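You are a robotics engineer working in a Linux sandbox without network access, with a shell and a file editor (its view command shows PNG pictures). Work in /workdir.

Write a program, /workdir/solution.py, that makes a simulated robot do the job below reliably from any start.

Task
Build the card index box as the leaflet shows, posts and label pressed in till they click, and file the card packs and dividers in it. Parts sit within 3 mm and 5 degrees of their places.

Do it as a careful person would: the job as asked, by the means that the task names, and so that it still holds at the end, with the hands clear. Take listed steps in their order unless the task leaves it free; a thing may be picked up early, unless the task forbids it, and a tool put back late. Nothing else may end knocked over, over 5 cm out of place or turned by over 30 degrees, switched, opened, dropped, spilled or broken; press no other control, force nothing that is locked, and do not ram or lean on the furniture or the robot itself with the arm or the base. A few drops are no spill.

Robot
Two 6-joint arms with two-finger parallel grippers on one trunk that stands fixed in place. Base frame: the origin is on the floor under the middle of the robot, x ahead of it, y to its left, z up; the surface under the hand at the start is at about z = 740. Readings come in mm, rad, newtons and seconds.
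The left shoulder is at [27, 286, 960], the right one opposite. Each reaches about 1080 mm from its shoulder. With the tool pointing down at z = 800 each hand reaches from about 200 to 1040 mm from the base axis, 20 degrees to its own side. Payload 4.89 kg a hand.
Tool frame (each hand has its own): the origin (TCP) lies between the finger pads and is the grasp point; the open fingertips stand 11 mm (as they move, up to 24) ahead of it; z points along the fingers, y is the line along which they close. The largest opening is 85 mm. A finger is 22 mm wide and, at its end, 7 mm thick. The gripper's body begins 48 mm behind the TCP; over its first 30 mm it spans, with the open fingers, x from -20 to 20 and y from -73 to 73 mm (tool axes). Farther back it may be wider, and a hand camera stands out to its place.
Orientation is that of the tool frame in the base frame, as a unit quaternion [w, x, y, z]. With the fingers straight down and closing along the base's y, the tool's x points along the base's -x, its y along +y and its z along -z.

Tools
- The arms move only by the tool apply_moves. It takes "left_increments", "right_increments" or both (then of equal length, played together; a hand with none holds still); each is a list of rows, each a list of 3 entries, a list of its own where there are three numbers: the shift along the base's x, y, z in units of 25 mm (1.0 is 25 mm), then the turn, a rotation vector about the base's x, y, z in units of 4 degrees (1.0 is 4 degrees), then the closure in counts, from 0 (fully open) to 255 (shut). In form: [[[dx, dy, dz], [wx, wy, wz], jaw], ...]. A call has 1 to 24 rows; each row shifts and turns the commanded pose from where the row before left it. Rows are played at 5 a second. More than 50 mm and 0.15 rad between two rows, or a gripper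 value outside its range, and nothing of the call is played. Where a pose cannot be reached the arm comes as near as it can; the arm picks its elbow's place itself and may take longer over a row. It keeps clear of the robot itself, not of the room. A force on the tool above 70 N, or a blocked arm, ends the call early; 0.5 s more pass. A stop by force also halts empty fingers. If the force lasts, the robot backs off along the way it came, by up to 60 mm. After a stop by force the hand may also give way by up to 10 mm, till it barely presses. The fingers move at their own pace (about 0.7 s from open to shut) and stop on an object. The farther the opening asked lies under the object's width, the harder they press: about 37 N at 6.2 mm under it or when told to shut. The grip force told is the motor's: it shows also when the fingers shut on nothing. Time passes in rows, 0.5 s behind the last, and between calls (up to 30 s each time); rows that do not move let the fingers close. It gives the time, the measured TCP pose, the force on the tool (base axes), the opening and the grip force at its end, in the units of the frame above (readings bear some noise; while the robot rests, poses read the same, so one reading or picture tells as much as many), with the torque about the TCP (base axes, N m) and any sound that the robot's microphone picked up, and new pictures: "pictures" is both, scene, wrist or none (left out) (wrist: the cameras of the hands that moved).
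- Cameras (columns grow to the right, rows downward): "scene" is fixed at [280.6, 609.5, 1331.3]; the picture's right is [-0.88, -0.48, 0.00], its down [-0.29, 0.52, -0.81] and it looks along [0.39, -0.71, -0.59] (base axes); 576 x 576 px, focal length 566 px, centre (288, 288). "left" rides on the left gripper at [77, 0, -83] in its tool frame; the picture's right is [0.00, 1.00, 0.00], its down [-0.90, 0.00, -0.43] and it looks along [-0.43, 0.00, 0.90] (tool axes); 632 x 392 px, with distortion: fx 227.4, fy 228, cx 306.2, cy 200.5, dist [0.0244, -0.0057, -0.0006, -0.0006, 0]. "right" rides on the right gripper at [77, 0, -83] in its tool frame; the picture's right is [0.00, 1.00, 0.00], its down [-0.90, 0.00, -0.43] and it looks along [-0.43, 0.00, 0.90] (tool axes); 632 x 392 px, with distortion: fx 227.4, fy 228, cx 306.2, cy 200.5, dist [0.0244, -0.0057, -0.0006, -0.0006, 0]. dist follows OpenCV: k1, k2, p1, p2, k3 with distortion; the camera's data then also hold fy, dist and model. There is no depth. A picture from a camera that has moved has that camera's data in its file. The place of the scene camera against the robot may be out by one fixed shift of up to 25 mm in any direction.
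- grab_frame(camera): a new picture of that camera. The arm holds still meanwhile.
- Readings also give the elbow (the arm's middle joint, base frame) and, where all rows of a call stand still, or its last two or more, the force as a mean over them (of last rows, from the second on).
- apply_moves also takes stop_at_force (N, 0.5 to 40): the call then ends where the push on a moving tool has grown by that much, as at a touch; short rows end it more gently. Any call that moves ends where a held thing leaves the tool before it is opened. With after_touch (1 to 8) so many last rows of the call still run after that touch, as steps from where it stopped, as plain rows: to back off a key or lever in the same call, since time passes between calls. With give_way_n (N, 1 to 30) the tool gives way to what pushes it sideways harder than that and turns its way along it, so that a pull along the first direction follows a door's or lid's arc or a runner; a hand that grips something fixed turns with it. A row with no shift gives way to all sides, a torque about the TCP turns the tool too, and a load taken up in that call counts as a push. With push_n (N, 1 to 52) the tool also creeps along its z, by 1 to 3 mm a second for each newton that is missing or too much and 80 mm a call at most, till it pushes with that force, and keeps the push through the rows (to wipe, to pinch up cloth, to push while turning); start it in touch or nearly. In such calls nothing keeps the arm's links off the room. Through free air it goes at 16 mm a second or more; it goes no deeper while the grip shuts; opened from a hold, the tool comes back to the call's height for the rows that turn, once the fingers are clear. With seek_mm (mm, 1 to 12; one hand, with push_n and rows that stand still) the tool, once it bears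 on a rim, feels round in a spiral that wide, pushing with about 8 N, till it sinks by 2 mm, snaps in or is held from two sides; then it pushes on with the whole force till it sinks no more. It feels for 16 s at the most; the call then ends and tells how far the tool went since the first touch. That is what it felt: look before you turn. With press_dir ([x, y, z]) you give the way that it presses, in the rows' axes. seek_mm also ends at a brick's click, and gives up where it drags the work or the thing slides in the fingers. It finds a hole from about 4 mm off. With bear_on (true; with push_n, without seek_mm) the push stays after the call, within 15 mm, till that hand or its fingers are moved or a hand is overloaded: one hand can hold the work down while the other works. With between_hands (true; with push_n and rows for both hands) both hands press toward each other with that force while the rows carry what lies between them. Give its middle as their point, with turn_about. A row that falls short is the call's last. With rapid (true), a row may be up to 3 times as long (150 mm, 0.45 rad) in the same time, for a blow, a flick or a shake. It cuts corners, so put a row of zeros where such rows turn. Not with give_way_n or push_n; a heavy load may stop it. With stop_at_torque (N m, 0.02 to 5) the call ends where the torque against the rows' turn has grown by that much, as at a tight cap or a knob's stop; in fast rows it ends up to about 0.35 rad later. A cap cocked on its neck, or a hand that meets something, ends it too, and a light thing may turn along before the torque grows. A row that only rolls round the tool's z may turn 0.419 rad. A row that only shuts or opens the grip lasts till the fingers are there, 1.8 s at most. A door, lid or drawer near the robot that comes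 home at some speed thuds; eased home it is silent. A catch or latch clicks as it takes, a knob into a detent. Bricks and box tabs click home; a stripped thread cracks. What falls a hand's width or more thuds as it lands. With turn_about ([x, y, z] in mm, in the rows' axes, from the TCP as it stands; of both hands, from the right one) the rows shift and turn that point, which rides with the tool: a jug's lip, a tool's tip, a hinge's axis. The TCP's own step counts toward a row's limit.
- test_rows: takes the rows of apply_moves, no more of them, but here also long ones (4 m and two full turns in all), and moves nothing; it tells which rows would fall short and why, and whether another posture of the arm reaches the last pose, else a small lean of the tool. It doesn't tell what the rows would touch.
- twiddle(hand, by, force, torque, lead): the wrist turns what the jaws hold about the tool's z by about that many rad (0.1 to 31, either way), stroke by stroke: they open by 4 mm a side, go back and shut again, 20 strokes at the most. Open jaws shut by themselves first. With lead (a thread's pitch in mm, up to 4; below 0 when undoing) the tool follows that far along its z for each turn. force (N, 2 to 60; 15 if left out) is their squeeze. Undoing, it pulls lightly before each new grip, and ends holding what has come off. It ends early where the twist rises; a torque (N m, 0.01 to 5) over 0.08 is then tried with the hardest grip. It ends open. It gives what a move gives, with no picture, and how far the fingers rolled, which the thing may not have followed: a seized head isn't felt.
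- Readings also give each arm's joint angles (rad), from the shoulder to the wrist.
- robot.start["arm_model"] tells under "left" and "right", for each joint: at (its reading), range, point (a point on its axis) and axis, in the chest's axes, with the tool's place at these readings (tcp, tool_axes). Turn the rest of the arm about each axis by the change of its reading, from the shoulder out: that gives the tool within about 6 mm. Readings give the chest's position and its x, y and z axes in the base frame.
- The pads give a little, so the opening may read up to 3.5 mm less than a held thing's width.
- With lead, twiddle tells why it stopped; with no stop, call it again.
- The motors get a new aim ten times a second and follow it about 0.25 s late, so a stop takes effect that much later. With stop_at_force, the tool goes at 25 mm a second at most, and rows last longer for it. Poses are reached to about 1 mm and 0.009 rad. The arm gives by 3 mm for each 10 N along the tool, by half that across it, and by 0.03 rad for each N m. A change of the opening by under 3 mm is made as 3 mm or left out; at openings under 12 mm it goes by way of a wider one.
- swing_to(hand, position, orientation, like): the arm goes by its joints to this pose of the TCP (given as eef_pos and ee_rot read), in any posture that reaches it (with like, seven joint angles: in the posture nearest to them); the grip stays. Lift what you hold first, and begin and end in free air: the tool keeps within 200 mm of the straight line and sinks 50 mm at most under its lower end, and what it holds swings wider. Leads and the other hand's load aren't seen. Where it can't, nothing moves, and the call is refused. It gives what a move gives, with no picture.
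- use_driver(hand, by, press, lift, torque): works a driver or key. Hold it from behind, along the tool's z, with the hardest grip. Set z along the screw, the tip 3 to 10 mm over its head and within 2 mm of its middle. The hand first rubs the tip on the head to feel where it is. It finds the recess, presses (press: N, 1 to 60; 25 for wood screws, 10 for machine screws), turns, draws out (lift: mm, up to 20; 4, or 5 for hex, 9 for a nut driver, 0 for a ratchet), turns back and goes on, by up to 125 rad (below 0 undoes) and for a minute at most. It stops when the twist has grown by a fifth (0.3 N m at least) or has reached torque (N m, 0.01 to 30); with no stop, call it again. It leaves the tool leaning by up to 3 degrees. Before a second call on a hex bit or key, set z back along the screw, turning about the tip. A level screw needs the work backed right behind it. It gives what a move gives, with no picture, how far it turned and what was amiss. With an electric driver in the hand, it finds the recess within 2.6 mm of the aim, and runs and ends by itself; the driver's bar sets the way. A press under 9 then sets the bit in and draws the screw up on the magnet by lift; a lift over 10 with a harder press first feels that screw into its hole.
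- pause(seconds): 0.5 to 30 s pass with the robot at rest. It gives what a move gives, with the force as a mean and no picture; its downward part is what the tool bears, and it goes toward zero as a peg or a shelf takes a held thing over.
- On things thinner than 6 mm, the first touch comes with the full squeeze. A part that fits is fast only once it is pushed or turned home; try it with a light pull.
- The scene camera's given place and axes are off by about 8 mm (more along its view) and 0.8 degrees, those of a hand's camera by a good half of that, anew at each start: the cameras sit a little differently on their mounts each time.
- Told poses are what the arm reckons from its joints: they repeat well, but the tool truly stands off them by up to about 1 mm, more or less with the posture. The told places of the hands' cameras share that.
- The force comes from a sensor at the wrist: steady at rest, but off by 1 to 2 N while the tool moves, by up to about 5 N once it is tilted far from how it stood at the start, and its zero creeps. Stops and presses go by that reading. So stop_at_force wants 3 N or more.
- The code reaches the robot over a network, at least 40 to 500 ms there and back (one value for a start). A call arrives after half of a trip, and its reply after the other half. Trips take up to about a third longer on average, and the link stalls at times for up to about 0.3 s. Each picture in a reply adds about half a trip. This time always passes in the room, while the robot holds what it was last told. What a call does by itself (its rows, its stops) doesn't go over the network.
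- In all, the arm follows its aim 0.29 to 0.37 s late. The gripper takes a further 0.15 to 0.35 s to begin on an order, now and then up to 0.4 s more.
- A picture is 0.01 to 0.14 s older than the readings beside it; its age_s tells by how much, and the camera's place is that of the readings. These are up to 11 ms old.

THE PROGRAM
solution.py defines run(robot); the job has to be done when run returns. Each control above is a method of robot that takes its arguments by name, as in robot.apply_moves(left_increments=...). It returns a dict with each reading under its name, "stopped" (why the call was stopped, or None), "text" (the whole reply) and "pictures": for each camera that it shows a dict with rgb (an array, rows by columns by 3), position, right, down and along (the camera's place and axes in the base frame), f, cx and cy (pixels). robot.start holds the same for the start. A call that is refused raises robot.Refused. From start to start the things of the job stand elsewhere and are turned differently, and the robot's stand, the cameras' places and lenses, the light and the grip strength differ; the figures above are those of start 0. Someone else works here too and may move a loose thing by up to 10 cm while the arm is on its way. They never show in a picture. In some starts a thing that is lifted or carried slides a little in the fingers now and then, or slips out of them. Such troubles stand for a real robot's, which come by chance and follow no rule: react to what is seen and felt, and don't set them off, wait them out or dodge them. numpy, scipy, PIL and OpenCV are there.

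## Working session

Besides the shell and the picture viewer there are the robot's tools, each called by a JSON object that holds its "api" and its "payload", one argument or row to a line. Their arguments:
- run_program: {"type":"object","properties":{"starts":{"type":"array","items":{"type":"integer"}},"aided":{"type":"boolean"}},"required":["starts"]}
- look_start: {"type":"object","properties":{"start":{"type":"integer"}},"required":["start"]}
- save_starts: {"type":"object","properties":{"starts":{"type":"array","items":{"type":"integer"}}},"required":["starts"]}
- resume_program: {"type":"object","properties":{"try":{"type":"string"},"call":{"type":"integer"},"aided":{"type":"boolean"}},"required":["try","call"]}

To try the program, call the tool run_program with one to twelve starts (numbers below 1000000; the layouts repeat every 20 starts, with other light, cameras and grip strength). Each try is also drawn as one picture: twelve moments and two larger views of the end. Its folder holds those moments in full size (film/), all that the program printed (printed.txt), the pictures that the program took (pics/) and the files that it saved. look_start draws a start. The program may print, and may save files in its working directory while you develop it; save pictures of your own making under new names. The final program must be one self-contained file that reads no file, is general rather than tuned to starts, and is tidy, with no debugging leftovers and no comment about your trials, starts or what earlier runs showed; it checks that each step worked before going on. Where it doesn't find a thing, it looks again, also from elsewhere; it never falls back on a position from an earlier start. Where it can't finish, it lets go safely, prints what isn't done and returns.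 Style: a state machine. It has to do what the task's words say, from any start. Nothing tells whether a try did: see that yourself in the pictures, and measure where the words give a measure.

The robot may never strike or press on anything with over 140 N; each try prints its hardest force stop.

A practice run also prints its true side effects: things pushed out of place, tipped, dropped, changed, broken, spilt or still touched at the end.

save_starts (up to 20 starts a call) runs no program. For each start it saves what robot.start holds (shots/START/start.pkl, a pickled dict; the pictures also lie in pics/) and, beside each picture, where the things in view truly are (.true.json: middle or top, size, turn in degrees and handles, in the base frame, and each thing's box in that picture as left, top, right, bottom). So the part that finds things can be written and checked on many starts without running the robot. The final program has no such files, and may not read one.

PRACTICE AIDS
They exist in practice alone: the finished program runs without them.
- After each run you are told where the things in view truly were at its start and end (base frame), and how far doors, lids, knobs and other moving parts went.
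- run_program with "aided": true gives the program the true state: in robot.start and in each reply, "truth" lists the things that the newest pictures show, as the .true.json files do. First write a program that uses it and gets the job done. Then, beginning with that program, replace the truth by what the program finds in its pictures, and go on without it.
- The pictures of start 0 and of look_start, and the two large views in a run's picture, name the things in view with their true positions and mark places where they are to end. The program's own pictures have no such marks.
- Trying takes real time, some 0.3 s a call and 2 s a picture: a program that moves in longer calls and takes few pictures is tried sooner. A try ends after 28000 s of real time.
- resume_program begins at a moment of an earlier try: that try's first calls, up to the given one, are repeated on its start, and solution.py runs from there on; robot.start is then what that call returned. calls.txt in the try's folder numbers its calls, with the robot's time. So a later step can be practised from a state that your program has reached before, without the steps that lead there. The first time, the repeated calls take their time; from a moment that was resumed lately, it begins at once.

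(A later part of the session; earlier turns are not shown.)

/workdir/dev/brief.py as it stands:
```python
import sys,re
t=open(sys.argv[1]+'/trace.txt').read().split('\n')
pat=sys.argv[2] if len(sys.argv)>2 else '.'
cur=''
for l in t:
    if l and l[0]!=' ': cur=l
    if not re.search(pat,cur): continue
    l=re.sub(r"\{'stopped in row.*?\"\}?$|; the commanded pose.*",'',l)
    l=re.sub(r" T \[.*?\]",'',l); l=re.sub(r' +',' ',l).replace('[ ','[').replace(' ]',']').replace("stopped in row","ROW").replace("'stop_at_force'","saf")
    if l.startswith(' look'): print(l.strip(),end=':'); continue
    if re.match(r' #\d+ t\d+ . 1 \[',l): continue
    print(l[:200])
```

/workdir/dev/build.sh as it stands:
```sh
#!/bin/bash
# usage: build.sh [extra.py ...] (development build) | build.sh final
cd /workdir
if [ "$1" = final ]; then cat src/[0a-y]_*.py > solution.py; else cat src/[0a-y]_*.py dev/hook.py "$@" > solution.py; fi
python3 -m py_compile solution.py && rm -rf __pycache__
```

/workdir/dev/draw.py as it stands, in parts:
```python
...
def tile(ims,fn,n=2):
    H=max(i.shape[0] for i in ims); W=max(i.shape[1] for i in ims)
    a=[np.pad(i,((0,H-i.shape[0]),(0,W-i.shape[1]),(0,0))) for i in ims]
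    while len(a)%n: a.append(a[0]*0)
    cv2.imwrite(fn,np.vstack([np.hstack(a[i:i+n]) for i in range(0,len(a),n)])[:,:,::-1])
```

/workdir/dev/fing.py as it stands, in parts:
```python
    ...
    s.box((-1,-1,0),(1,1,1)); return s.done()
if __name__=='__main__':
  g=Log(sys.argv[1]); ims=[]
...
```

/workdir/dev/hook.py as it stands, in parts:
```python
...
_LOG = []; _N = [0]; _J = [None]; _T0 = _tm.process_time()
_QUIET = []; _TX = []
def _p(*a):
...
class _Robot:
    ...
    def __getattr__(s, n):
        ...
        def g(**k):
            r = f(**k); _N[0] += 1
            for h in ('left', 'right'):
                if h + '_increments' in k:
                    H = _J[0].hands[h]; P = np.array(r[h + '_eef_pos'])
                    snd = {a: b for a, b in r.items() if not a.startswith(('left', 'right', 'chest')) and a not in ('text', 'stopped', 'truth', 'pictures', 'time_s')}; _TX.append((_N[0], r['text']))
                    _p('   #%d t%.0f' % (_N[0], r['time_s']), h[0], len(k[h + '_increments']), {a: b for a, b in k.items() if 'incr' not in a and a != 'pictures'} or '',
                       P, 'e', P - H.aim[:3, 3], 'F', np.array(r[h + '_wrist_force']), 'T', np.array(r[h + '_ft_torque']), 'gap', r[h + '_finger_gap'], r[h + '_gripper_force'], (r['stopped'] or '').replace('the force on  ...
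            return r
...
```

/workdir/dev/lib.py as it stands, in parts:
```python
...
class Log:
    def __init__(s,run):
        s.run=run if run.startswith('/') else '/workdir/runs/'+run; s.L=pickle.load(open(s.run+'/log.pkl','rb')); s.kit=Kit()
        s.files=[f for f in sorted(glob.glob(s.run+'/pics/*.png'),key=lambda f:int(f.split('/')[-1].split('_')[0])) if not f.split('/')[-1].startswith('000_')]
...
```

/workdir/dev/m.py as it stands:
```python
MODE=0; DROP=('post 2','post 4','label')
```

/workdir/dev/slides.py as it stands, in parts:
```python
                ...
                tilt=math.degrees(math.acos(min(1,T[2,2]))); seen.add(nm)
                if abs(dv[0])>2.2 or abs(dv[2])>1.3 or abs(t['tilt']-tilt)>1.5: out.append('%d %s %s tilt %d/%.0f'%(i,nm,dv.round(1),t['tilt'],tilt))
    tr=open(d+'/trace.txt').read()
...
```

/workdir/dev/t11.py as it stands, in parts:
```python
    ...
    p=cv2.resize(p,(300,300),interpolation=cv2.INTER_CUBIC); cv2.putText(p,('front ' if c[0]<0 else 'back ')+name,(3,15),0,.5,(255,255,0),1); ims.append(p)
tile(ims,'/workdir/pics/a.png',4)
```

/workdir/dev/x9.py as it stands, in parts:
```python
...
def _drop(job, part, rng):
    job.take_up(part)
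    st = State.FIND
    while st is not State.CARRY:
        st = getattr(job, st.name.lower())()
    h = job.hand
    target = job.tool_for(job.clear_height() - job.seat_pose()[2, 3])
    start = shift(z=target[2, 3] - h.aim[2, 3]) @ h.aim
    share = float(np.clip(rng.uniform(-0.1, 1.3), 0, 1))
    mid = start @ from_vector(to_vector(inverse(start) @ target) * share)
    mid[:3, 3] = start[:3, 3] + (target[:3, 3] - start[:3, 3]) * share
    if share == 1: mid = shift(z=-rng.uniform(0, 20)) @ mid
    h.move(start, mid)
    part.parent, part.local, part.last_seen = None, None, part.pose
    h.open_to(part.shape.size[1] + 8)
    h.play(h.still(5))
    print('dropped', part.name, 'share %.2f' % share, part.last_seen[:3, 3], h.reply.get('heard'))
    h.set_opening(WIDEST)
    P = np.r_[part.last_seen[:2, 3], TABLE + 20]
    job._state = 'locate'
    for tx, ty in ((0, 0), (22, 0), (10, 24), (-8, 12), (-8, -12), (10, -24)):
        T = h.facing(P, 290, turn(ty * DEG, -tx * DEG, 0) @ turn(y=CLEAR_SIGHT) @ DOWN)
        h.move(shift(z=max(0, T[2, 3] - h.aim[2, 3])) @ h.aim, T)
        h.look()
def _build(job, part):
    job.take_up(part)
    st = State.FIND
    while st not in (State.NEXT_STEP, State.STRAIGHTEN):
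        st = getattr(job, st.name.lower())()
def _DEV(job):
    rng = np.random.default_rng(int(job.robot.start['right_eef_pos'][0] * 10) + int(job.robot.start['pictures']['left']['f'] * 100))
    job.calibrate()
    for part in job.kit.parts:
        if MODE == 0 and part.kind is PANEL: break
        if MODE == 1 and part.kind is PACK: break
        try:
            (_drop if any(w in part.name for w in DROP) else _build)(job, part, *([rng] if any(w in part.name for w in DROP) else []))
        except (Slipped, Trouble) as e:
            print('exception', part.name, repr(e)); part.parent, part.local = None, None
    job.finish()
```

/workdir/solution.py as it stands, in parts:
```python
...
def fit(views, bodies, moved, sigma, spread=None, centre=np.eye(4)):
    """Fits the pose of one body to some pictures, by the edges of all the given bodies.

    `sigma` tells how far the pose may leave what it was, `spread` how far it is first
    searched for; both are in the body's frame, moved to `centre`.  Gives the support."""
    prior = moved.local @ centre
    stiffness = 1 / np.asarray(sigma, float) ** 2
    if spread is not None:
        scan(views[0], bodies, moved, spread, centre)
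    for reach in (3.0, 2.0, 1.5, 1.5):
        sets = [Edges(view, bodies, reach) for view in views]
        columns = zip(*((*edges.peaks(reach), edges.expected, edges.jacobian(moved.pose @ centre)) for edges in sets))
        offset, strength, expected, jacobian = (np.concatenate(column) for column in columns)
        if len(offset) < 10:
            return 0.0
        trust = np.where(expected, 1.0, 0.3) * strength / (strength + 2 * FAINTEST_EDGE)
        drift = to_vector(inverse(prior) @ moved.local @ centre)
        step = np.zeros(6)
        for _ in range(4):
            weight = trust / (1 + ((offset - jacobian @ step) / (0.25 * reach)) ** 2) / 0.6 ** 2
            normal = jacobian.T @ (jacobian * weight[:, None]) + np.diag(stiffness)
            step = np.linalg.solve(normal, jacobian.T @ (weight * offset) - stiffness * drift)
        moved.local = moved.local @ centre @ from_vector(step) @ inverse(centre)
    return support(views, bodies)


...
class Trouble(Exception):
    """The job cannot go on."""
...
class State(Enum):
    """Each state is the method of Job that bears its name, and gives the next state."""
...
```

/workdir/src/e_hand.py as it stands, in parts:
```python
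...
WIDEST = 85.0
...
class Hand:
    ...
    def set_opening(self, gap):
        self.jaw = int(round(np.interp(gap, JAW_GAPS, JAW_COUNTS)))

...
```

```bash
cd /workdir; python3 dev/brief.py runs/025_start2 'post 2' | cut -c1-230 | head -24; echo; python3 dev/brief.py runs/025_start13 'post 1' | cut -c1-230 | head -24; grep -h "left the tool" -B3 -A6 runs/025_start13/texts.txt | cut -c1-250 | head -30
```

```text
FIND post 2
 #65 t146 r 24 [494.5 -269.6 974.6] e [-0.6 23.59 113.62] F [0.1 0.5 -0.7] gap 32.0 0.1 
 #66 t148 r 6 [496.6 -293.5 861.2] e [1.5 -0.31 0.22] F [0.8 -0.4 0.3] gap 32.0 0.0 
look 19: fit card rack 8 sup 0.87 [0.09 0.31 -0.18 -0. -0. 0.02]
 fit card rack 8 sup 0.87 [0.09 0.31 -0.18 -0. -0. 0.02]
 fit post 2 1 sup 0.91 [0.01 0.39 -0. 0.2 -0. 0.94]
 present post 2 find True 0.91 1.00
 -> truth [-0.4 -0.7 0.2 -0.9 0.] base [0.2 -0.8 0.1 0.2 0.]
GRASP post 2
 #68 t151 r 2 [545.4 -293.1 860.6] e [-0.39 0.29 -0.34] F [-0.3 -0.1 0.3] gap 32.0 0.1 
 #69 t153 r 9 {saf: 8} [545.2 -293.2 815.9] e [-0.59 0.19 -0.04] F [-0.3 -0.4 0.4] gap 32.0 0.0 
 #70 t155 r 4 [545.1 -293.2 815.8] e [-0.69 0.19 -0.14] F [-0.3 -0.2 0.4] gap 15.8 34.7 
 #71 t157 r 4 [545. -293.1 835.3] e [-0.79 0.29 -0.64] F [0.2 -0.6 -0.6] gap 15.8 35.4 
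 #72 t159 r 17 [552.2 -243.8 916.4] e [-19.96 -134.14 -0.4] F [0.1 0.1 0.3] gap 0.0 27.8 ROW 7 (right hand): the held thing left the tool; {'heard': 'thud', 'ROW 7 (right hand)': 'the held thing left 

FIND post 1
 #31 t76 r 19 [702.1 -215.4 1047.] e [-0.3 0.73 0.41] F [-1. -0.8 -1.] gap 85.2 0.1 
look 14: fit card rack 9 sup 0.73 [-3.53 0.87 -0. 0.12 0.03 2.96]
 fit card rack 9 sup 0.44 [10.89 3.26 1.53 -0.47 -0.45 -4.92]
 fit card rack 9 sup 0.47 [2.92 3.24 -0.2 0.05 -0.16 -5.03]
 #33 t85 r 18 [495.3 -198.4 861.2] e [0.21 -0.02 0.09] F [-0.5 0. 0.1] gap 32.0 0.0 
look 15: fit card rack 9 sup 0.72 [0.66 -0.45 -0.08 0.01 -0. -0.01]
 fit card rack 9 sup 0.72 [0.66 -0.45 -0.08 0.01 -0. -0.01]
 fit post 1 1 sup 0.75 [-0.12 0.34 -0. 0.22 0. -0.49]
 present post 1 find True 0.75 1.00
 -> truth [0.1 0.1 0.1 0.5 0.] base [0.1 0.3 0.2 0.5 0.]
GRASP post 1
 #35 t88 r 3 [545.5 -199.3 860.9] e [0.52 -0.35 -0.12] F [-0.2 0. -0.4] gap 32.0 0.1 
 #36 t91 r 9 {saf: 8} [545.5 -199.3 816.2] e [0.52 -0.35 0.18] F [-0.1 0.3 -0.1] gap 32.0 0.1 
 #37 t93 r 4 [545.5 -199.3 816.1] e [0.52 -0.35 0.08] F [-0.3 0.5 -0.3] gap 16.0 40.3 
 #38 t95 r 4 [545.3 -199.4 835.9] e [0.32 -0.45 -0.12] F [-0.3 0.3 -0.7] gap 16.0 39.6 
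CARRY post 1
 #39 t97 r 10 [569.2 -142.8 917.2] e [-69.55 -163.73 0.08] F [0.3 0.2 -0.5] gap 0.0 30.6 ROW 5 (right hand): the held thing left the tool; {'ROW 5 (right hand)': 'the held thing left the tool
right joints allow a turn about the tool's z of: [4.363, -1.745]
chest position: [-0.1, 0.0, 960.1]
chest axes: [[1.0, 0.0, -0.0001], [0.0, 1.0, 0.0], [0.0001, 0.0, 1.0]]
stopped in row 5 (right hand): the held thing left the tool; the commanded pose is now the measured one
#40
time_s: 99.4
left_eef_pos: [600.4, 418.7, 1120.5]
left_ee_rot: [0.002, -0.001, 1.0, 0.003]
left_wrist_force: [-0.2, 0.0, 0.0]
left_ft_torque: [0.0, -0.03, 0.02]
```

```bash
cd /workdir; python3 - <<'E'
p='dev/x9.py'; s=open(p).read()
s=s.replace("    h.set_opening(WIDEST)\n","    _views(job, part)\ndef _views(job, part):\n    h = job.hand\n    h.set_opening(WIDEST)\n")
s=s.replace("""        except (Slipped, Trouble) as e:
            print('exception', part.name, repr(e)); part.parent, part.local = None, None""","""        except (Slipped, Trouble) as e:
            print('exception', part.name, repr(e)); part.parent, part.local, part.last_seen = None, None, part.pose; _views(job, part)""")
open(p,'w').write(s)
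E
echo "MODE=1; DROP=('front panel','left panel','right panel')" > dev/m.py; dev/build.sh dev/x9.py dev/m.py
```

```text
(no output)
```

{"api": "run_program", "payload": {
  "starts": [1,3,9,15],
  "aided": true
}}

```text
start 1: the program ran to its end; ended at 685 s after 284 calls; force stops 0; side effects: none; picture: runs/026_start1/film.png
truly, at the start (base frame, mm): index box base middle [643.0, -7.0, 748.0], turned 93.0 degrees; long box panel middle [530.0, 255.0, 775.0], turned -90.0 degrees; short box panel middle [572.0, 255.0, 775.0], turned -90.0 degrees; long box panel middle [614.0, 255.0, 775.0], turned -90.0 degrees; short box panel middle [656.0, 255.0, 775.0], turned -90.0 degrees; red divider middle [695.0, 255.0, 795.0], turned -90.0 degrees; blue divider middle [737.0, 255.0, 795.0], turned -90.0 degrees; green divider middle [779.0, 255.0, 795.0], turned -90.0 degrees; pink card pack middle [769.0, -215.0, 784.0], turned -90.0 degrees; blue card pack middle [713.0, -215.0, 784.0], turned -90.0 degrees; green card pack middle [657.0, -215.0, 784.0], turned -90.0 degrees; grooved corner post middle [595.0, -149.0, 780.0], turned -90.0 degrees; grooved corner post middle [595.0, -193.0, 780.0], turned -90.0 degrees; grooved corner post middle [595.0, -237.0, 780.0], turned -90.0 degrees; grooved corner post middle [595.0, -281.0, 780.0], turned -90.0 degrees; brass label holder middle [537.0, -215.0, 763.0], turned -90.0 degrees
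truly, at the end (base frame, mm): index box base middle [642.0, -10.0, 748.0], turned 93.0 degrees; long box panel middle [573.0, -15.0, 785.0], turned 94.0 degrees; short box panel middle [639.0, -86.0, 785.0], turned -177.0 degrees; long box panel middle [697.0, -7.0, 785.0], turned 94.0 degrees; short box panel middle [630.0, 64.0, 785.0], turned 4.0 degrees; red divider middle [695.0, 255.0, 795.0], turned -90.0 degrees; blue divider middle [737.0, 255.0, 795.0], turned -90.0 degrees; green divider middle [779.0, 255.0, 795.0], turned -90.0 degrees; pink card pack middle [769.0, -215.0, 784.0], turned -90.0 degrees; blue card pack middle [713.0, -215.0, 784.0], turned -90.0 degrees; green card pack middle [657.0, -215.0, 784.0], turned -90.0 degrees; grooved corner post middle [578.0, -89.0, 782.0], turned 94.0 degrees; grooved corner post middle [568.0, 60.0, 782.0], turned 93.0 degrees; grooved corner post middle [701.0, -82.0, 782.0], turned 94.0 degrees; grooved corner post middle [692.0, 68.0, 782.0], turned 94.0 degrees; brass label holder middle [717.0, -6.0, 765.0], turned 93.0 degrees
dropped front panel share 1.00 [696.2   -7.3  866.38] None
dropped left panel share 1.00 [639.14 -86.61 857.67] None
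dropped right panel share 1.00 [629.55  63.65 857.19] None
cpu 16 s, 284 calls, 61 looks

start 3: the program did not end by itself; ended at 24873 s after 8944 calls; force stops 0; side effects: index back is still touched; index side is still touched; picture: runs/026_start3/film.png
truly, at the start (base frame, mm): index box base middle [655.0, 27.0, 748.0], turned -140.0 degrees; long box panel middle [530.0, 255.0, 775.0], turned -90.0 degrees; short box panel middle [572.0, 255.0, 775.0], turned -90.0 degrees; long box panel middle [614.0, 255.0, 775.0], turned -90.0 degrees; short box panel middle [656.0, 255.0, 775.0], turned -90.0 degrees; red divider middle [695.0, 255.0, 795.0], turned -90.0 degrees; blue divider middle [737.0, 255.0, 795.0], turned -90.0 degrees; green divider middle [779.0, 255.0, 795.0], turned -90.0 degrees; pink card pack middle [769.0, -215.0, 784.0], turned -90.0 degrees; blue card pack middle [776.0, -312.0, 778.0], turned -180.0 degrees; green card pack middle [657.0, -215.0, 784.0], turned -90.0 degrees; grooved corner post middle [595.0, -149.0, 780.0], turned -90.0 degrees; grooved corner post middle [595.0, -193.0, 780.0], turned -90.0 degrees; grooved corner post middle [595.0, -237.0, 780.0], turned -90.0 degrees; grooved corner post middle [595.0, -281.0, 780.0], turned -90.0 degrees; brass label holder middle [537.0, -215.0, 763.0], turned -90.0 degrees
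truly, at the end (base frame, mm): index box base middle [655.0, 25.0, 748.0], turned -140.0 degrees; long box panel middle [700.0, -28.0, 785.0], turned -140.0 degrees; short box panel middle [637.0, 231.0, 759.0], turned -92.0 degrees; long box panel middle [689.0, 197.0, 777.0], turned -92.0 degrees; short box panel middle [714.0, 241.0, 778.0], turned -92.0 degrees; red divider middle [751.0, 241.0, 795.0], turned -92.0 degrees; blue divider middle [793.0, 239.0, 795.0], turned -92.0 degrees; green divider middle [835.0, 238.0, 795.0], turned -92.0 degrees; pink card pack middle [769.0, -215.0, 784.0], turned -90.0 degrees; blue card pack middle [776.0, -312.0, 778.0], turned -180.0 degrees; green card pack middle [657.0, -215.0, 784.0], turned -90.0 degrees; grooved corner post middle [757.0, 20.0, 782.0], turned -140.0 degrees; grooved corner post middle [642.0, -76.0, 782.0], turned -140.0 degrees; grooved corner post middle [678.0, 115.0, 782.0], turned -140.0 degrees; grooved corner post middle [563.0, 19.0, 782.0], turned -140.0 degrees; brass label holder middle [607.0, 82.0, 765.0], turned -140.0 degrees
dropped front panel share 0.17 [614.34 223.25 868.88] None
dropped left panel share 0.07 [581.08 241.3  869.1 ] None

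start 9: the program ran to its end; ended at 602 s after 274 calls; force stops 0; side effects: none; picture: runs/026_start9/film.png
truly, at the start (base frame, mm): index box base middle [634.0, -2.0, 748.0], turned -99.0 degrees; long box panel middle [530.0, 255.0, 775.0], turned -90.0 degrees; short box panel middle [572.0, 255.0, 775.0], turned -90.0 degrees; long box panel middle [614.0, 255.0, 775.0], turned -90.0 degrees; short box panel middle [656.0, 255.0, 775.0], turned -90.0 degrees; red divider middle [695.0, 255.0, 795.0], turned -90.0 degrees; blue divider middle [737.0, 255.0, 795.0], turned -90.0 degrees; green divider middle [779.0, 255.0, 795.0], turned -90.0 degrees; pink card pack middle [769.0, -215.0, 784.0], turned -90.0 degrees; blue card pack middle [713.0, -215.0, 784.0], turned -90.0 degrees; green card pack middle [657.0, -215.0, 784.0], turned -90.0 degrees; grooved corner post middle [595.0, -149.0, 780.0], turned -90.0 degrees; grooved corner post middle [595.0, -193.0, 780.0], turned -90.0 degrees; grooved corner post middle [595.0, -237.0, 780.0], turned -90.0 degrees; grooved corner post middle [595.0, -281.0, 780.0], turned -90.0 degrees; brass label holder middle [537.0, -215.0, 763.0], turned -90.0 degrees
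truly, at the end (base frame, mm): index box base middle [636.0, -4.0, 748.0], turned -100.0 degrees; long box panel middle [704.0, -16.0, 785.0], turned -100.0 degrees; short box panel middle [549.0, 226.0, 759.0], turned -80.0 degrees; long box panel middle [602.0, 161.0, 786.0], turned -94.0 degrees; short box panel middle [636.0, -34.0, 757.0], turned 174.0 degrees; red divider middle [695.0, 255.0, 795.0], turned -90.0 degrees; blue divider middle [737.0, 255.0, 795.0], turned -90.0 degrees; green divider middle [779.0, 255.0, 795.0], turned -90.0 degrees; pink card pack middle [769.0, -215.0, 784.0], turned -90.0 degrees; blue card pack middle [713.0, -215.0, 784.0], turned -90.0 degrees; green card pack middle [657.0, -215.0, 784.0], turned -90.0 degrees; grooved corner post middle [717.0, 58.0, 782.0], turned -100.0 degrees; grooved corner post middle [691.0, -89.0, 782.0], turned -100.0 degrees; grooved corner post middle [594.0, 79.0, 782.0], turned -100.0 degrees; grooved corner post middle [569.0, -69.0, 782.0], turned -100.0 degrees; brass label holder middle [562.0, 9.0, 765.0], turned -100.0 degrees
dropped front panel share 0.36 [601.82 165.83 868.87] None
dropped left panel share 0.12 [580.7  231.   868.48] None
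dropped right panel share 0.96 [633.06 -65.64 868.83] None
cpu 16 s, 274 calls, 61 looks

start 15: the program ran to its end; ended at 604 s after 284 calls; force stops 0; side effects: none; picture: runs/026_start15/film.png
truly, at the start (base frame, mm): index box base middle [662.0, 2.0, 748.0], turned 159.0 degrees; long box panel middle [536.0, 255.0, 775.0], turned -88.0 degrees; short box panel middle [578.0, 257.0, 775.0], turned -88.0 degrees; long box panel middle [620.0, 258.0, 775.0], turned -88.0 degrees; short box panel middle [662.0, 259.0, 775.0], turned -88.0 degrees; red divider middle [701.0, 260.0, 795.0], turned -88.0 degrees; blue divider middle [743.0, 262.0, 795.0], turned -88.0 degrees; green divider middle [785.0, 263.0, 795.0], turned -88.0 degrees; pink card pack middle [769.0, -215.0, 784.0], turned -90.0 degrees; blue card pack middle [713.0, -215.0, 784.0], turned -90.0 degrees; green card pack middle [657.0, -215.0, 784.0], turned -90.0 degrees; grooved corner post middle [595.0, -149.0, 780.0], turned -90.0 degrees; grooved corner post middle [595.0, -193.0, 780.0], turned -90.0 degrees; grooved corner post middle [595.0, -237.0, 780.0], turned -90.0 degrees; grooved corner post middle [595.0, -281.0, 780.0], turned -90.0 degrees; brass label holder middle [537.0, -215.0, 763.0], turned -90.0 degrees
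truly, at the end (base frame, mm): index box base middle [662.0, 2.0, 748.0], turned 159.0 degrees; long box panel middle [638.0, -63.0, 785.0], turned 159.0 degrees; short box panel middle [668.0, 29.0, 773.0], turned -100.0 degrees; long box panel middle [613.0, 208.0, 759.0], turned -105.0 degrees; short box panel middle [674.0, 230.0, 761.0], turned -88.0 degrees; red divider middle [706.0, 261.0, 795.0], turned -88.0 degrees; blue divider middle [742.0, 262.0, 795.0], turned -88.0 degrees; green divider middle [784.0, 263.0, 795.0], turned -88.0 degrees; pink card pack middle [769.0, -215.0, 784.0], turned -90.0 degrees; blue card pack middle [713.0, -215.0, 784.0], turned -90.0 degrees; green card pack middle [657.0, -215.0, 784.0], turned -90.0 degrees; grooved corner post middle [608.0, -143.0, 788.0], turned -104.0 degrees; grooved corner post middle [567.0, -36.0, 782.0], turned 159.0 degrees; grooved corner post middle [752.0, 26.0, 782.0], turned 159.0 degrees; grooved corner post middle [612.0, 80.0, 782.0], turned 159.0 degrees; brass label holder middle [689.0, 71.0, 765.0], turned 159.0 degrees
exception post 1 Slipped()
dropped front panel share 0.32 [639.47 191.07 869.19] None
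dropped left panel share 0.81 [698.98  24.12 868.89] None
dropped right panel share 0.13 [651.17 228.93 869.59] None
cpu 15 s, 284 calls, 66 looks
```

```bash
cd /workdir; ls runs/026_start3 | head; ls runs/026_start3/pics | wc -l; sed -n 255,300p runs/026_start3/calls.txt | cut -c1-100 | paste - - -; cat runs/026_start3/printed.txt | head
```

```text
calls.txt
film
film.png
pics
printed.txt
solution.py
2600
255 563.6 s apply_moves	256 566.3 s apply_moves	257 572.8 s apply_moves
258 576.0 s apply_moves	259 577.7 s apply_moves	260 580.4 s apply_moves
261 581.5 s apply_moves	262 583.4 s apply_moves	263 586.0 s apply_moves
264 592.5 s apply_moves	265 595.9 s apply_moves	266 597.6 s apply_moves
267 600.4 s apply_moves	268 601.5 s apply_moves	269 603.3 s apply_moves
270 606.0 s apply_moves	271 612.4 s apply_moves	272 615.6 s apply_moves
273 617.3 s apply_moves	274 620.0 s apply_moves	275 621.1 s apply_moves
276 622.9 s apply_moves	277 625.6 s apply_moves	278 632.0 s apply_moves
279 635.4 s apply_moves	280 637.1 s apply_moves	281 639.8 s apply_moves
282 640.9 s apply_moves	283 642.6 s apply_moves	284 645.3 s apply_moves
285 651.8 s apply_moves	286 654.9 s apply_moves	287 656.6 s apply_moves
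288 659.2 s apply_moves	289 660.3 s apply_moves	290 662.1 s apply_moves
291 664.8 s apply_moves	292 671.2 s apply_moves	293 674.0 s apply_moves
294 675.7 s apply_moves	295 678.4 s apply_moves	296 679.5 s apply_moves
297 681.3 s apply_moves	298 683.9 s apply_moves	299 690.4 s apply_moves
300 693.8 s apply_moves		
dropped front panel share 0.17 [614.34 223.25 868.88] None
dropped left panel share 0.07 [581.08 241.3  869.1 ] None
```

View /workdir/runs/026_start3/film.png

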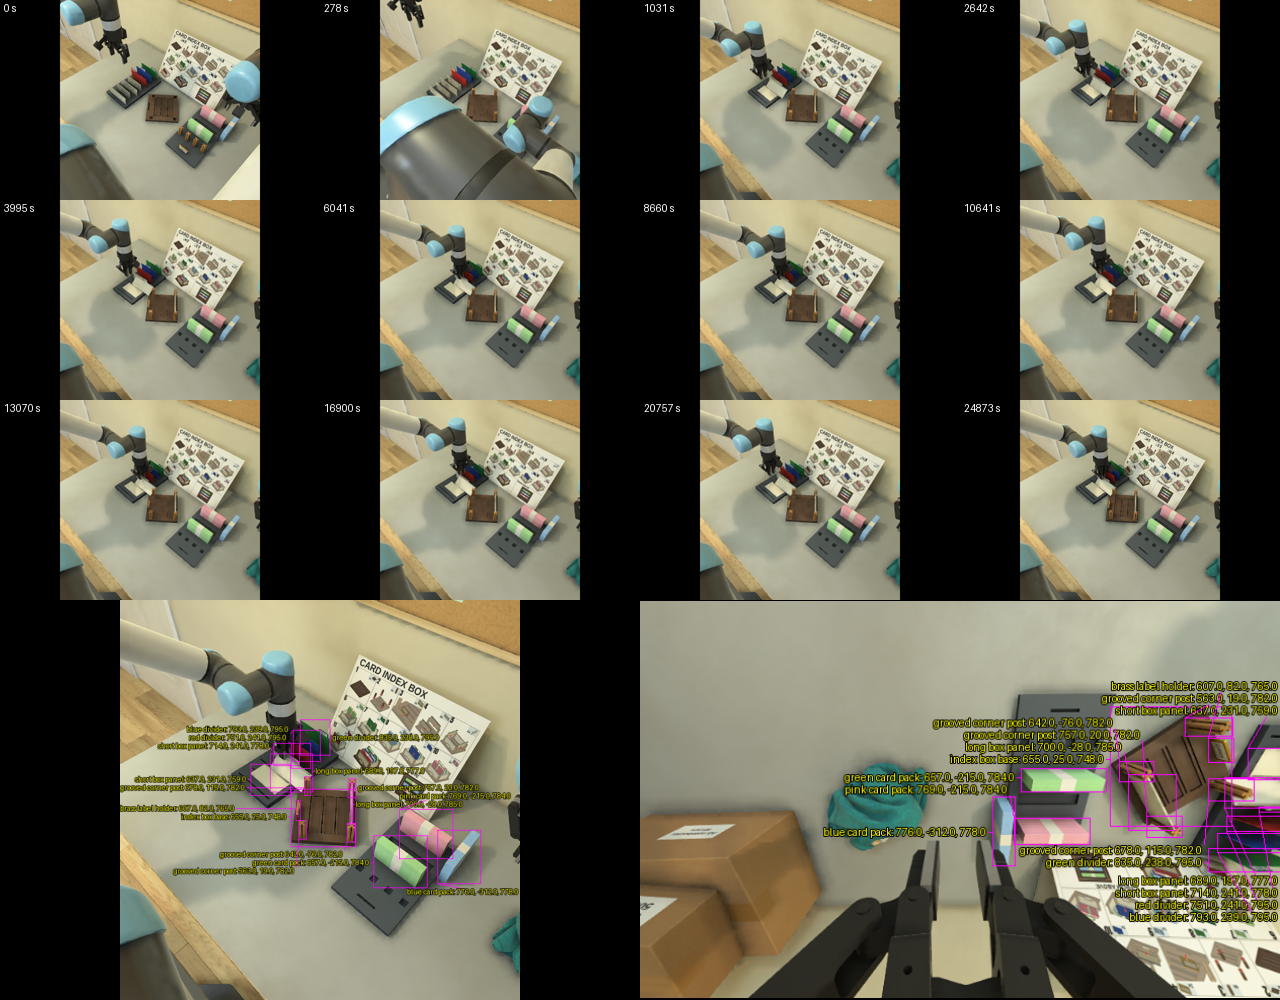

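```bash
cd /workdir; python3 - <<'E'
p='dev/hook.py'; s=open(p).read()
s=s.replace("            r = f(**k); _N[0] += 1\n","            if _N[0] >= _CAP: raise RuntimeError('development cap on calls')\n            r = f(**k); _N[0] += 1\n")
s=s.replace("_QUIET = []; _TX = []","_QUIET = []; _TX = []; _CAP = 1100")
open(p,'w').write(s)
p='dev/x9.py'; s=open(p).read()
s=s.replace("""    while st is not State.CARRY:
        st = getattr(job, st.name.lower())()
""","""    for _ in range(4):
        st = getattr(job, st.name.lower())()
        if st is State.CARRY: break
    else: raise Trouble('no grasp')
""")
s=s.replace("""    while st not in (State.NEXT_STEP, State.STRAIGHTEN):
        st = getattr(job, st.name.lower())()
""","""    for _ in range(22):
        st = getattr(job, st.name.lower())()
        if st in (State.NEXT_STEP, State.STRAIGHTEN): return
    raise RuntimeError('no build')
""")
open(p,'w').write(s)
E
rm -rf runs/026_start3/pics
echo "_CAP=650; MODE=2; DROP=('green divider','blue pack','pink pack','red divider')" > dev/m.py; dev/build.sh dev/x9.py dev/m.py; grep -n "_CAP" solution.py
```

```text
1352:_QUIET = []; _TX = []; _CAP = 1100
1383:            if _N[0] >= _CAP: raise RuntimeError('development cap on calls')
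1488:_CAP=650; MODE=2; DROP=('green divider','blue pack','pink pack','red divider')
```

{"api": "run_program", "payload": {
  "starts": [4,5,12,18],
  "aided": true
}}

```text
start 4: the program ran to its end; ended at 917 s after 453 calls; force stops 0; side effects: none; picture: runs/027_start4/film.png
truly, at the start (base frame, mm): index box base middle [561.0, -41.0, 748.0], turned 29.0 degrees; long box panel middle [481.0, 209.0, 775.0], turned -91.0 degrees; short box panel middle [523.0, 209.0, 775.0], turned -91.0 degrees; long box panel middle [565.0, 208.0, 775.0], turned -91.0 degrees; short box panel middle [607.0, 208.0, 775.0], turned -91.0 degrees; red divider middle [645.0, 207.0, 795.0], turned -91.0 degrees; blue divider middle [688.0, 207.0, 795.0], turned -91.0 degrees; green divider middle [730.0, 206.0, 795.0], turned -91.0 degrees; pink card pack middle [719.0, -265.0, 784.0], turned -90.0 degrees; blue card pack middle [663.0, -265.0, 784.0], turned -90.0 degrees; green card pack middle [607.0, -265.0, 784.0], turned -90.0 degrees; grooved corner post middle [545.0, -199.0, 780.0], turned -90.0 degrees; grooved corner post middle [545.0, -243.0, 780.0], turned -90.0 degrees; grooved corner post middle [545.0, -287.0, 780.0], turned -90.0 degrees; grooved corner post middle [545.0, -331.0, 780.0], turned -90.0 degrees; brass label holder middle [487.0, -265.0, 763.0], turned -90.0 degrees
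truly, at the end (base frame, mm): index box base middle [561.0, -42.0, 748.0], turned 29.0 degrees; long box panel middle [527.0, 19.0, 785.0], turned 29.0 degrees; short box panel middle [492.0, -72.0, 785.0], turned 119.0 degrees; long box panel middle [587.0, -90.0, 785.0], turned 29.0 degrees; short box panel middle [623.0, 1.0, 785.0], turned -61.0 degrees; red divider middle [577.0, -76.0, 801.0], turned 29.0 degrees; blue divider middle [562.0, -43.0, 797.0], turned 29.0 degrees; green divider middle [707.0, 77.0, 752.0], turned -64.0 degrees; pink card pack middle [727.0, -135.0, 760.0], turned -74.0 degrees; blue card pack middle [657.0, -239.0, 792.0], turned -78.0 degrees; green card pack middle [539.0, 0.0, 790.0], turned 29.0 degrees; grooved corner post middle [462.0, -17.0, 782.0], turned 28.0 degrees; grooved corner post middle [593.0, 55.0, 782.0], turned 28.0 degrees; grooved corner post middle [522.0, -126.0, 782.0], turned 28.0 degrees; grooved corner post middle [653.0, -53.0, 782.0], turned 29.0 degrees; brass label holder middle [597.0, -107.0, 765.0], turned 29.0 degrees
dropped green divider share 0.27 [669.16 158.12 871.02] None
dropped blue pack share 0.08 [ 655.4  -244.74  853.65] None
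dropped pink pack share 0.37 [ 654.34 -181.57  872.98] None
dropped red divider share 1.00 [575.65 -81.98 868.61] None
cpu 25 s, 453 calls, 89 looks

start 5: the program ran to its end; ended at 923 s after 423 calls; force stops 0; side effects: none; picture: runs/027_start5/film.png
truly, at the start (base frame, mm): index box base middle [663.0, 11.0, 748.0], turned -165.0 degrees; long box panel middle [533.0, 259.0, 775.0], turned -89.0 degrees; short box panel middle [575.0, 260.0, 775.0], turned -89.0 degrees; long box panel middle [618.0, 261.0, 775.0], turned -89.0 degrees; short box panel middle [659.0, 261.0, 775.0], turned -89.0 degrees; red divider middle [698.0, 262.0, 795.0], turned -89.0 degrees; blue divider middle [740.0, 263.0, 795.0], turned -89.0 degrees; green divider middle [782.0, 264.0, 795.0], turned -89.0 degrees; pink card pack middle [769.0, -215.0, 784.0], turned -90.0 degrees; blue card pack middle [713.0, -215.0, 784.0], turned -90.0 degrees; green card pack middle [657.0, -215.0, 784.0], turned -90.0 degrees; grooved corner post middle [595.0, -149.0, 780.0], turned -90.0 degrees; grooved corner post middle [595.0, -193.0, 780.0], turned -90.0 degrees; grooved corner post middle [595.0, -237.0, 780.0], turned -90.0 degrees; grooved corner post middle [595.0, -281.0, 780.0], turned -90.0 degrees; brass label holder middle [537.0, -215.0, 763.0], turned -90.0 degrees
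truly, at the end (base frame, mm): index box base middle [663.0, 11.0, 748.0], turned -165.0 degrees; long box panel middle [681.0, -56.0, 785.0], turned -165.0 degrees; short box panel middle [737.0, 23.0, 785.0], turned -75.0 degrees; long box panel middle [649.0, 64.0, 785.0], turned -165.0 degrees; short box panel middle [592.0, -15.0, 785.0], turned 105.0 degrees; red divider middle [645.0, 117.0, 761.0], turned -165.0 degrees; blue divider middle [660.0, 22.0, 797.0], turned -165.0 degrees; green divider middle [804.0, 197.0, 759.0], turned -117.0 degrees; pink card pack middle [800.0, -215.0, 765.0], turned -88.0 degrees; blue card pack middle [694.0, -146.0, 765.0], turned 170.0 degrees; green card pack middle [676.0, -34.0, 790.0], turned -165.0 degrees; grooved corner post middle [753.0, -37.0, 782.0], turned -165.0 degrees; grooved corner post middle [608.0, -75.0, 782.0], turned -165.0 degrees; grooved corner post middle [722.0, 83.0, 782.0], turned -165.0 degrees; grooved corner post middle [577.0, 45.0, 782.0], turned -165.0 degrees; brass label holder middle [644.0, 83.0, 765.0], turned -165.0 degrees
dropped green divider share 0.19 [764.3  215.23 869.56] None
dropped blue pack share 0.68 [681.88 -59.13 852.91] None
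exception pink pack Trouble('no grasp')
dropped red divider share 0.54 [671.69 140.71 873.19] None
cpu 35 s, 423 calls, 100 looks

start 12: the program ran to its end; ended at 913 s after 408 calls; force stops 0; side effects: none; picture: runs/027_start12/film.png
truly, at the start (base frame, mm): index box base middle [644.0, 3.0, 748.0], turned 20.0 degrees; long box panel middle [530.0, 255.0, 775.0], turned -90.0 degrees; short box panel middle [572.0, 255.0, 775.0], turned -90.0 degrees; long box panel middle [614.0, 255.0, 775.0], turned -90.0 degrees; short box panel middle [656.0, 255.0, 775.0], turned -90.0 degrees; red divider middle [695.0, 255.0, 795.0], turned -90.0 degrees; blue divider middle [737.0, 255.0, 795.0], turned -90.0 degrees; green divider middle [779.0, 255.0, 795.0], turned -90.0 degrees; pink card pack middle [770.0, -240.0, 784.0], turned -95.0 degrees; blue card pack middle [714.0, -235.0, 784.0], turned -95.0 degrees; green card pack middle [659.0, -230.0, 784.0], turned -95.0 degrees; grooved corner post middle [603.0, -159.0, 780.0], turned -95.0 degrees; grooved corner post middle [599.0, -203.0, 780.0], turned -95.0 degrees; grooved corner post middle [595.0, -247.0, 780.0], turned -95.0 degrees; grooved corner post middle [591.0, -291.0, 780.0], turned -95.0 degrees; brass label holder middle [539.0, -220.0, 763.0], turned -95.0 degrees
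truly, at the end (base frame, mm): index box base middle [643.0, 2.0, 748.0], turned 20.0 degrees; long box panel middle [619.0, 67.0, 785.0], turned 20.0 degrees; short box panel middle [570.0, -17.0, 785.0], turned 110.0 degrees; long box panel middle [663.0, -49.0, 785.0], turned 20.0 degrees; short box panel middle [711.0, 35.0, 785.0], turned -69.0 degrees; red divider middle [644.0, 208.0, 761.0], turned -75.0 degrees; blue divider middle [644.0, 2.0, 797.0], turned 20.0 degrees; green divider middle [712.0, 159.0, 759.0], turned -9.0 degrees; pink card pack middle [656.0, -15.0, 819.0], turned 26.0 degrees; blue card pack middle [656.0, -203.0, 765.0], turned -74.0 degrees; green card pack middle [628.0, 47.0, 790.0], turned 20.0 degrees; grooved corner post middle [549.0, 41.0, 782.0], turned 20.0 degrees; grooved corner post middle [689.0, 94.0, 782.0], turned 20.0 degrees; grooved corner post middle [592.0, -75.0, 782.0], turned 20.0 degrees; grooved corner post middle [733.0, -22.0, 782.0], turned 21.0 degrees; brass label holder middle [670.0, -67.0, 765.0], turned 20.0 degrees
dropped green divider share 0.50 [694.28 155.88 871.63] None
dropped blue pack share 0.19 [ 703.11 -189.44  852.27] None
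dropped pink pack share 1.00 [656.62 -34.04 870.73] None
dropped red divider share 0.14 [697.42 208.96 872.07] None
cpu 25 s, 408 calls, 89 looks

start 18: the program ran to its end; ended at 996 s after 443 calls; force stops 0; side effects: none; picture: runs/027_start18/film.png
truly, at the start (base frame, mm): index box base middle [610.0, 23.0, 748.0], turned -7.0 degrees; long box panel middle [537.0, 259.0, 775.0], turned -91.0 degrees; short box panel middle [579.0, 259.0, 775.0], turned -91.0 degrees; long box panel middle [621.0, 258.0, 775.0], turned -91.0 degrees; short box panel middle [663.0, 258.0, 775.0], turned -91.0 degrees; red divider middle [701.0, 257.0, 795.0], turned -91.0 degrees; blue divider middle [743.0, 257.0, 795.0], turned -91.0 degrees; green divider middle [785.0, 256.0, 795.0], turned -91.0 degrees; pink card pack middle [771.0, -225.0, 784.0], turned -93.0 degrees; blue card pack middle [715.0, -222.0, 784.0], turned -93.0 degrees; green card pack middle [659.0, -219.0, 784.0], turned -93.0 degrees; grooved corner post middle [601.0, -151.0, 780.0], turned -93.0 degrees; grooved corner post middle [599.0, -195.0, 780.0], turned -93.0 degrees; grooved corner post middle [597.0, -238.0, 780.0], turned -93.0 degrees; grooved corner post middle [594.0, -282.0, 780.0], turned -93.0 degrees; brass label holder middle [540.0, -214.0, 763.0], turned -93.0 degrees
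truly, at the end (base frame, mm): index box base middle [612.0, 20.0, 748.0], turned -9.0 degrees; long box panel middle [622.0, 89.0, 785.0], turned -9.0 degrees; short box panel middle [539.0, 39.0, 785.0], turned 81.0 degrees; long box panel middle [604.0, -33.0, 785.0], turned -9.0 degrees; short box panel middle [688.0, 17.0, 785.0], turned -99.0 degrees; red divider middle [497.0, 91.0, 751.0], turned 71.0 degrees; blue divider middle [613.0, 34.0, 797.0], turned -9.0 degrees; green divider middle [689.0, 208.0, 759.0], turned -92.0 degrees; pink card pack middle [614.0, 0.0, 819.0], turned -1.0 degrees; blue card pack middle [623.0, 24.0, 821.0], turned 1.0 degrees; green card pack middle [618.0, 67.0, 790.0], turned -9.0 degrees; grooved corner post middle [549.0, 101.0, 782.0], turned -9.0 degrees; grooved corner post middle [697.0, 77.0, 782.0], turned -9.0 degrees; grooved corner post middle [529.0, -22.0, 782.0], turned -9.0 degrees; grooved corner post middle [678.0, -45.0, 782.0], turned -9.0 degrees; brass label holder middle [600.0, -53.0, 765.0], turned -9.0 degrees
dropped green divider share 0.33 [729.15 197.89 871.54] None
dropped blue pack share 0.81 [633.33 -23.72 853.73] None
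exception blue divider Trouble('the base was not found')
dropped pink pack share 1.00 [607.58 -13.36 842.93] None
dropped red divider share 1.00 [602.76 -16.42 842.65] None
cpu 43 s, 443 calls, 101 looks
```

```bash
cd /workdir; cat > dev/ds.py <<'E'
from lib import *
def drops(pattern='02[567]_start*'):
    out=[]
    for d in sorted(glob.glob('/workdir/runs/'+pattern)):
        try: L=pickle.load(open(d+'/log.pkl','rb'))
        except Exception: continue
        idx=[i for i,e in enumerate(L) if e['state']=='locate']
        for k in range(0,len(idx),6): out.append((d.split('/')[-1],idx[k:k+6],L[idx[k]]['part']))
    return out
if __name__=='__main__':
    D=drops(); ims=[]
    for n,(run,idx,name) in enumerate(D):
        g=Log(run); im=cv2.imread(g.files[idx[1]])[:,:,::-1][0:300,156:456].copy()
        im=cv2.resize(im,(280,280),interpolation=cv2.INTER_AREA)
        cv2.putText(im,'%d %s %s'%(n,run[9:],name),(3,14),0,.5,(255,255,0),1); ims.append(im)
    print(len(D)); tile(ims,'/workdir/pics/a.png',7)
E
cd dev; python3 ds.py; cd ..; python3 dev/brief.py runs/027_start5 'pink pack' | cut -c1-170 | head -30
```

```text
41
FIND pink pack
 #364 t803 r 18 [719.4 -180.6 880.8] e [-0.12 -0.3 -0.08] F [-0.2 2.1 1.] gap 36.5 0.0 
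look 75: fit card rack 2 sup 0.58 [0.12 0.03 -0.09 0.01 -0. -0.1]
 fit card rack 2 sup 0.51 [1.25 0.14 -0.02 0. 0. -0.55]
 fit pink pack 1 sup 0.23 [-1.72 1.4 0. -0.1 -0. 0.46]
 present pink pack find False 0.23 0.76
 #366 t809 r 18 [709. -222. 1038.3] e [-0.21 0.6 0.89] F [0. 0.2 0.8] gap 85.1 0.1 
look 76: fit pink pack 1 sup 0.27 [5.58 12.83 0.19 0.13 -0.02 -0.61]
 fit pink pack 1 sup 0.20 [-2.27 -14.24 4.56 0.41 0.27 -3.]
 fit pink pack 1 sup 0.31 [-10.31 -8.74 3.7 0.16 0.13 3.74]
 #368 t813 r 6 [799.6 -222.8 1037.3] e [0.39 -0.2 -0.11] F [0.5 0.7 1.4] gap 85.1 0.0 
look 77: fit pink pack 1 sup 0.25 [7.46 -12.99 -0.48 0.02 0.02 -2.25]
 fit pink pack 1 sup 0.15 [13.33 18.2 1.7 -0.09 0. -2.79]
 fit pink pack 1 sup 0.24 [10.54 -9.78 0.63 0.1 0. 4.]
 #370 t818 r 8 [618.3 -222.7 1037.8] e [-0.91 -0.1 0.39] F [0.6 0.9 0.8] gap 85.1 0.2 
look 78: fit pink pack 1 sup 0.28 [11.63 12.27 0.39 0.08 -0.04 -8.42]
 fit pink pack 1 sup 0.46 [-15.43 -6.53 0.78 -0.3 0.12 2.72]
 fit pink pack 1 sup 0.17 [21.58 1.02 0.03 0.09 0.06 0.38]
 #372 t821 r 6 [709.8 -92.9 1036.7] e [0.59 -0.3 -0.71] F [0.4 -0.5 1.8] gap 85.1 0.1 
look 79: fit pink pack 1 sup 0.27 [3.18 0.08 -4.26 -0.36 0.33 -4.73]
 fit pink pack 1 sup 0.21 [-17.23 -8.77 -1.22 -0.1 0.28 -5.61]
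 fit pink pack 1 sup 0.34 [20.59 5.09 -1.34 0.05 -0.01 6.19]
 #374 t826 r 10 [709.6 -353.3 1037.2] e [0.39 -0.7 -0.21] F [-0.3 1.2 1.] gap 85.1 0.0 
look 80: fit pink pack 1 sup 0.27 [8.73 -8.91 -0.1 -0.03 -0.02 0.89]
 fit pink pack 1 sup 0.16 [-17.58 -10.7 3.55 0.04 -0.04 5.02]
 fit pink pack 1 sup 0.25 [9.03 -11.56 -4.86 -0.04 0.09 -6.5]
LOCATE pink pack
FIND pink pack
 #376 t833 r 18 [719.6 -180.5 881.2] e [-0.01 0.03 0.35] F [0.1 0.7 1.] gap 36.1 0.0 
look 81: fit card rack 2 sup 0.59 [-0.09 0.15 -0.08 0.01 -0. -0.02]
```

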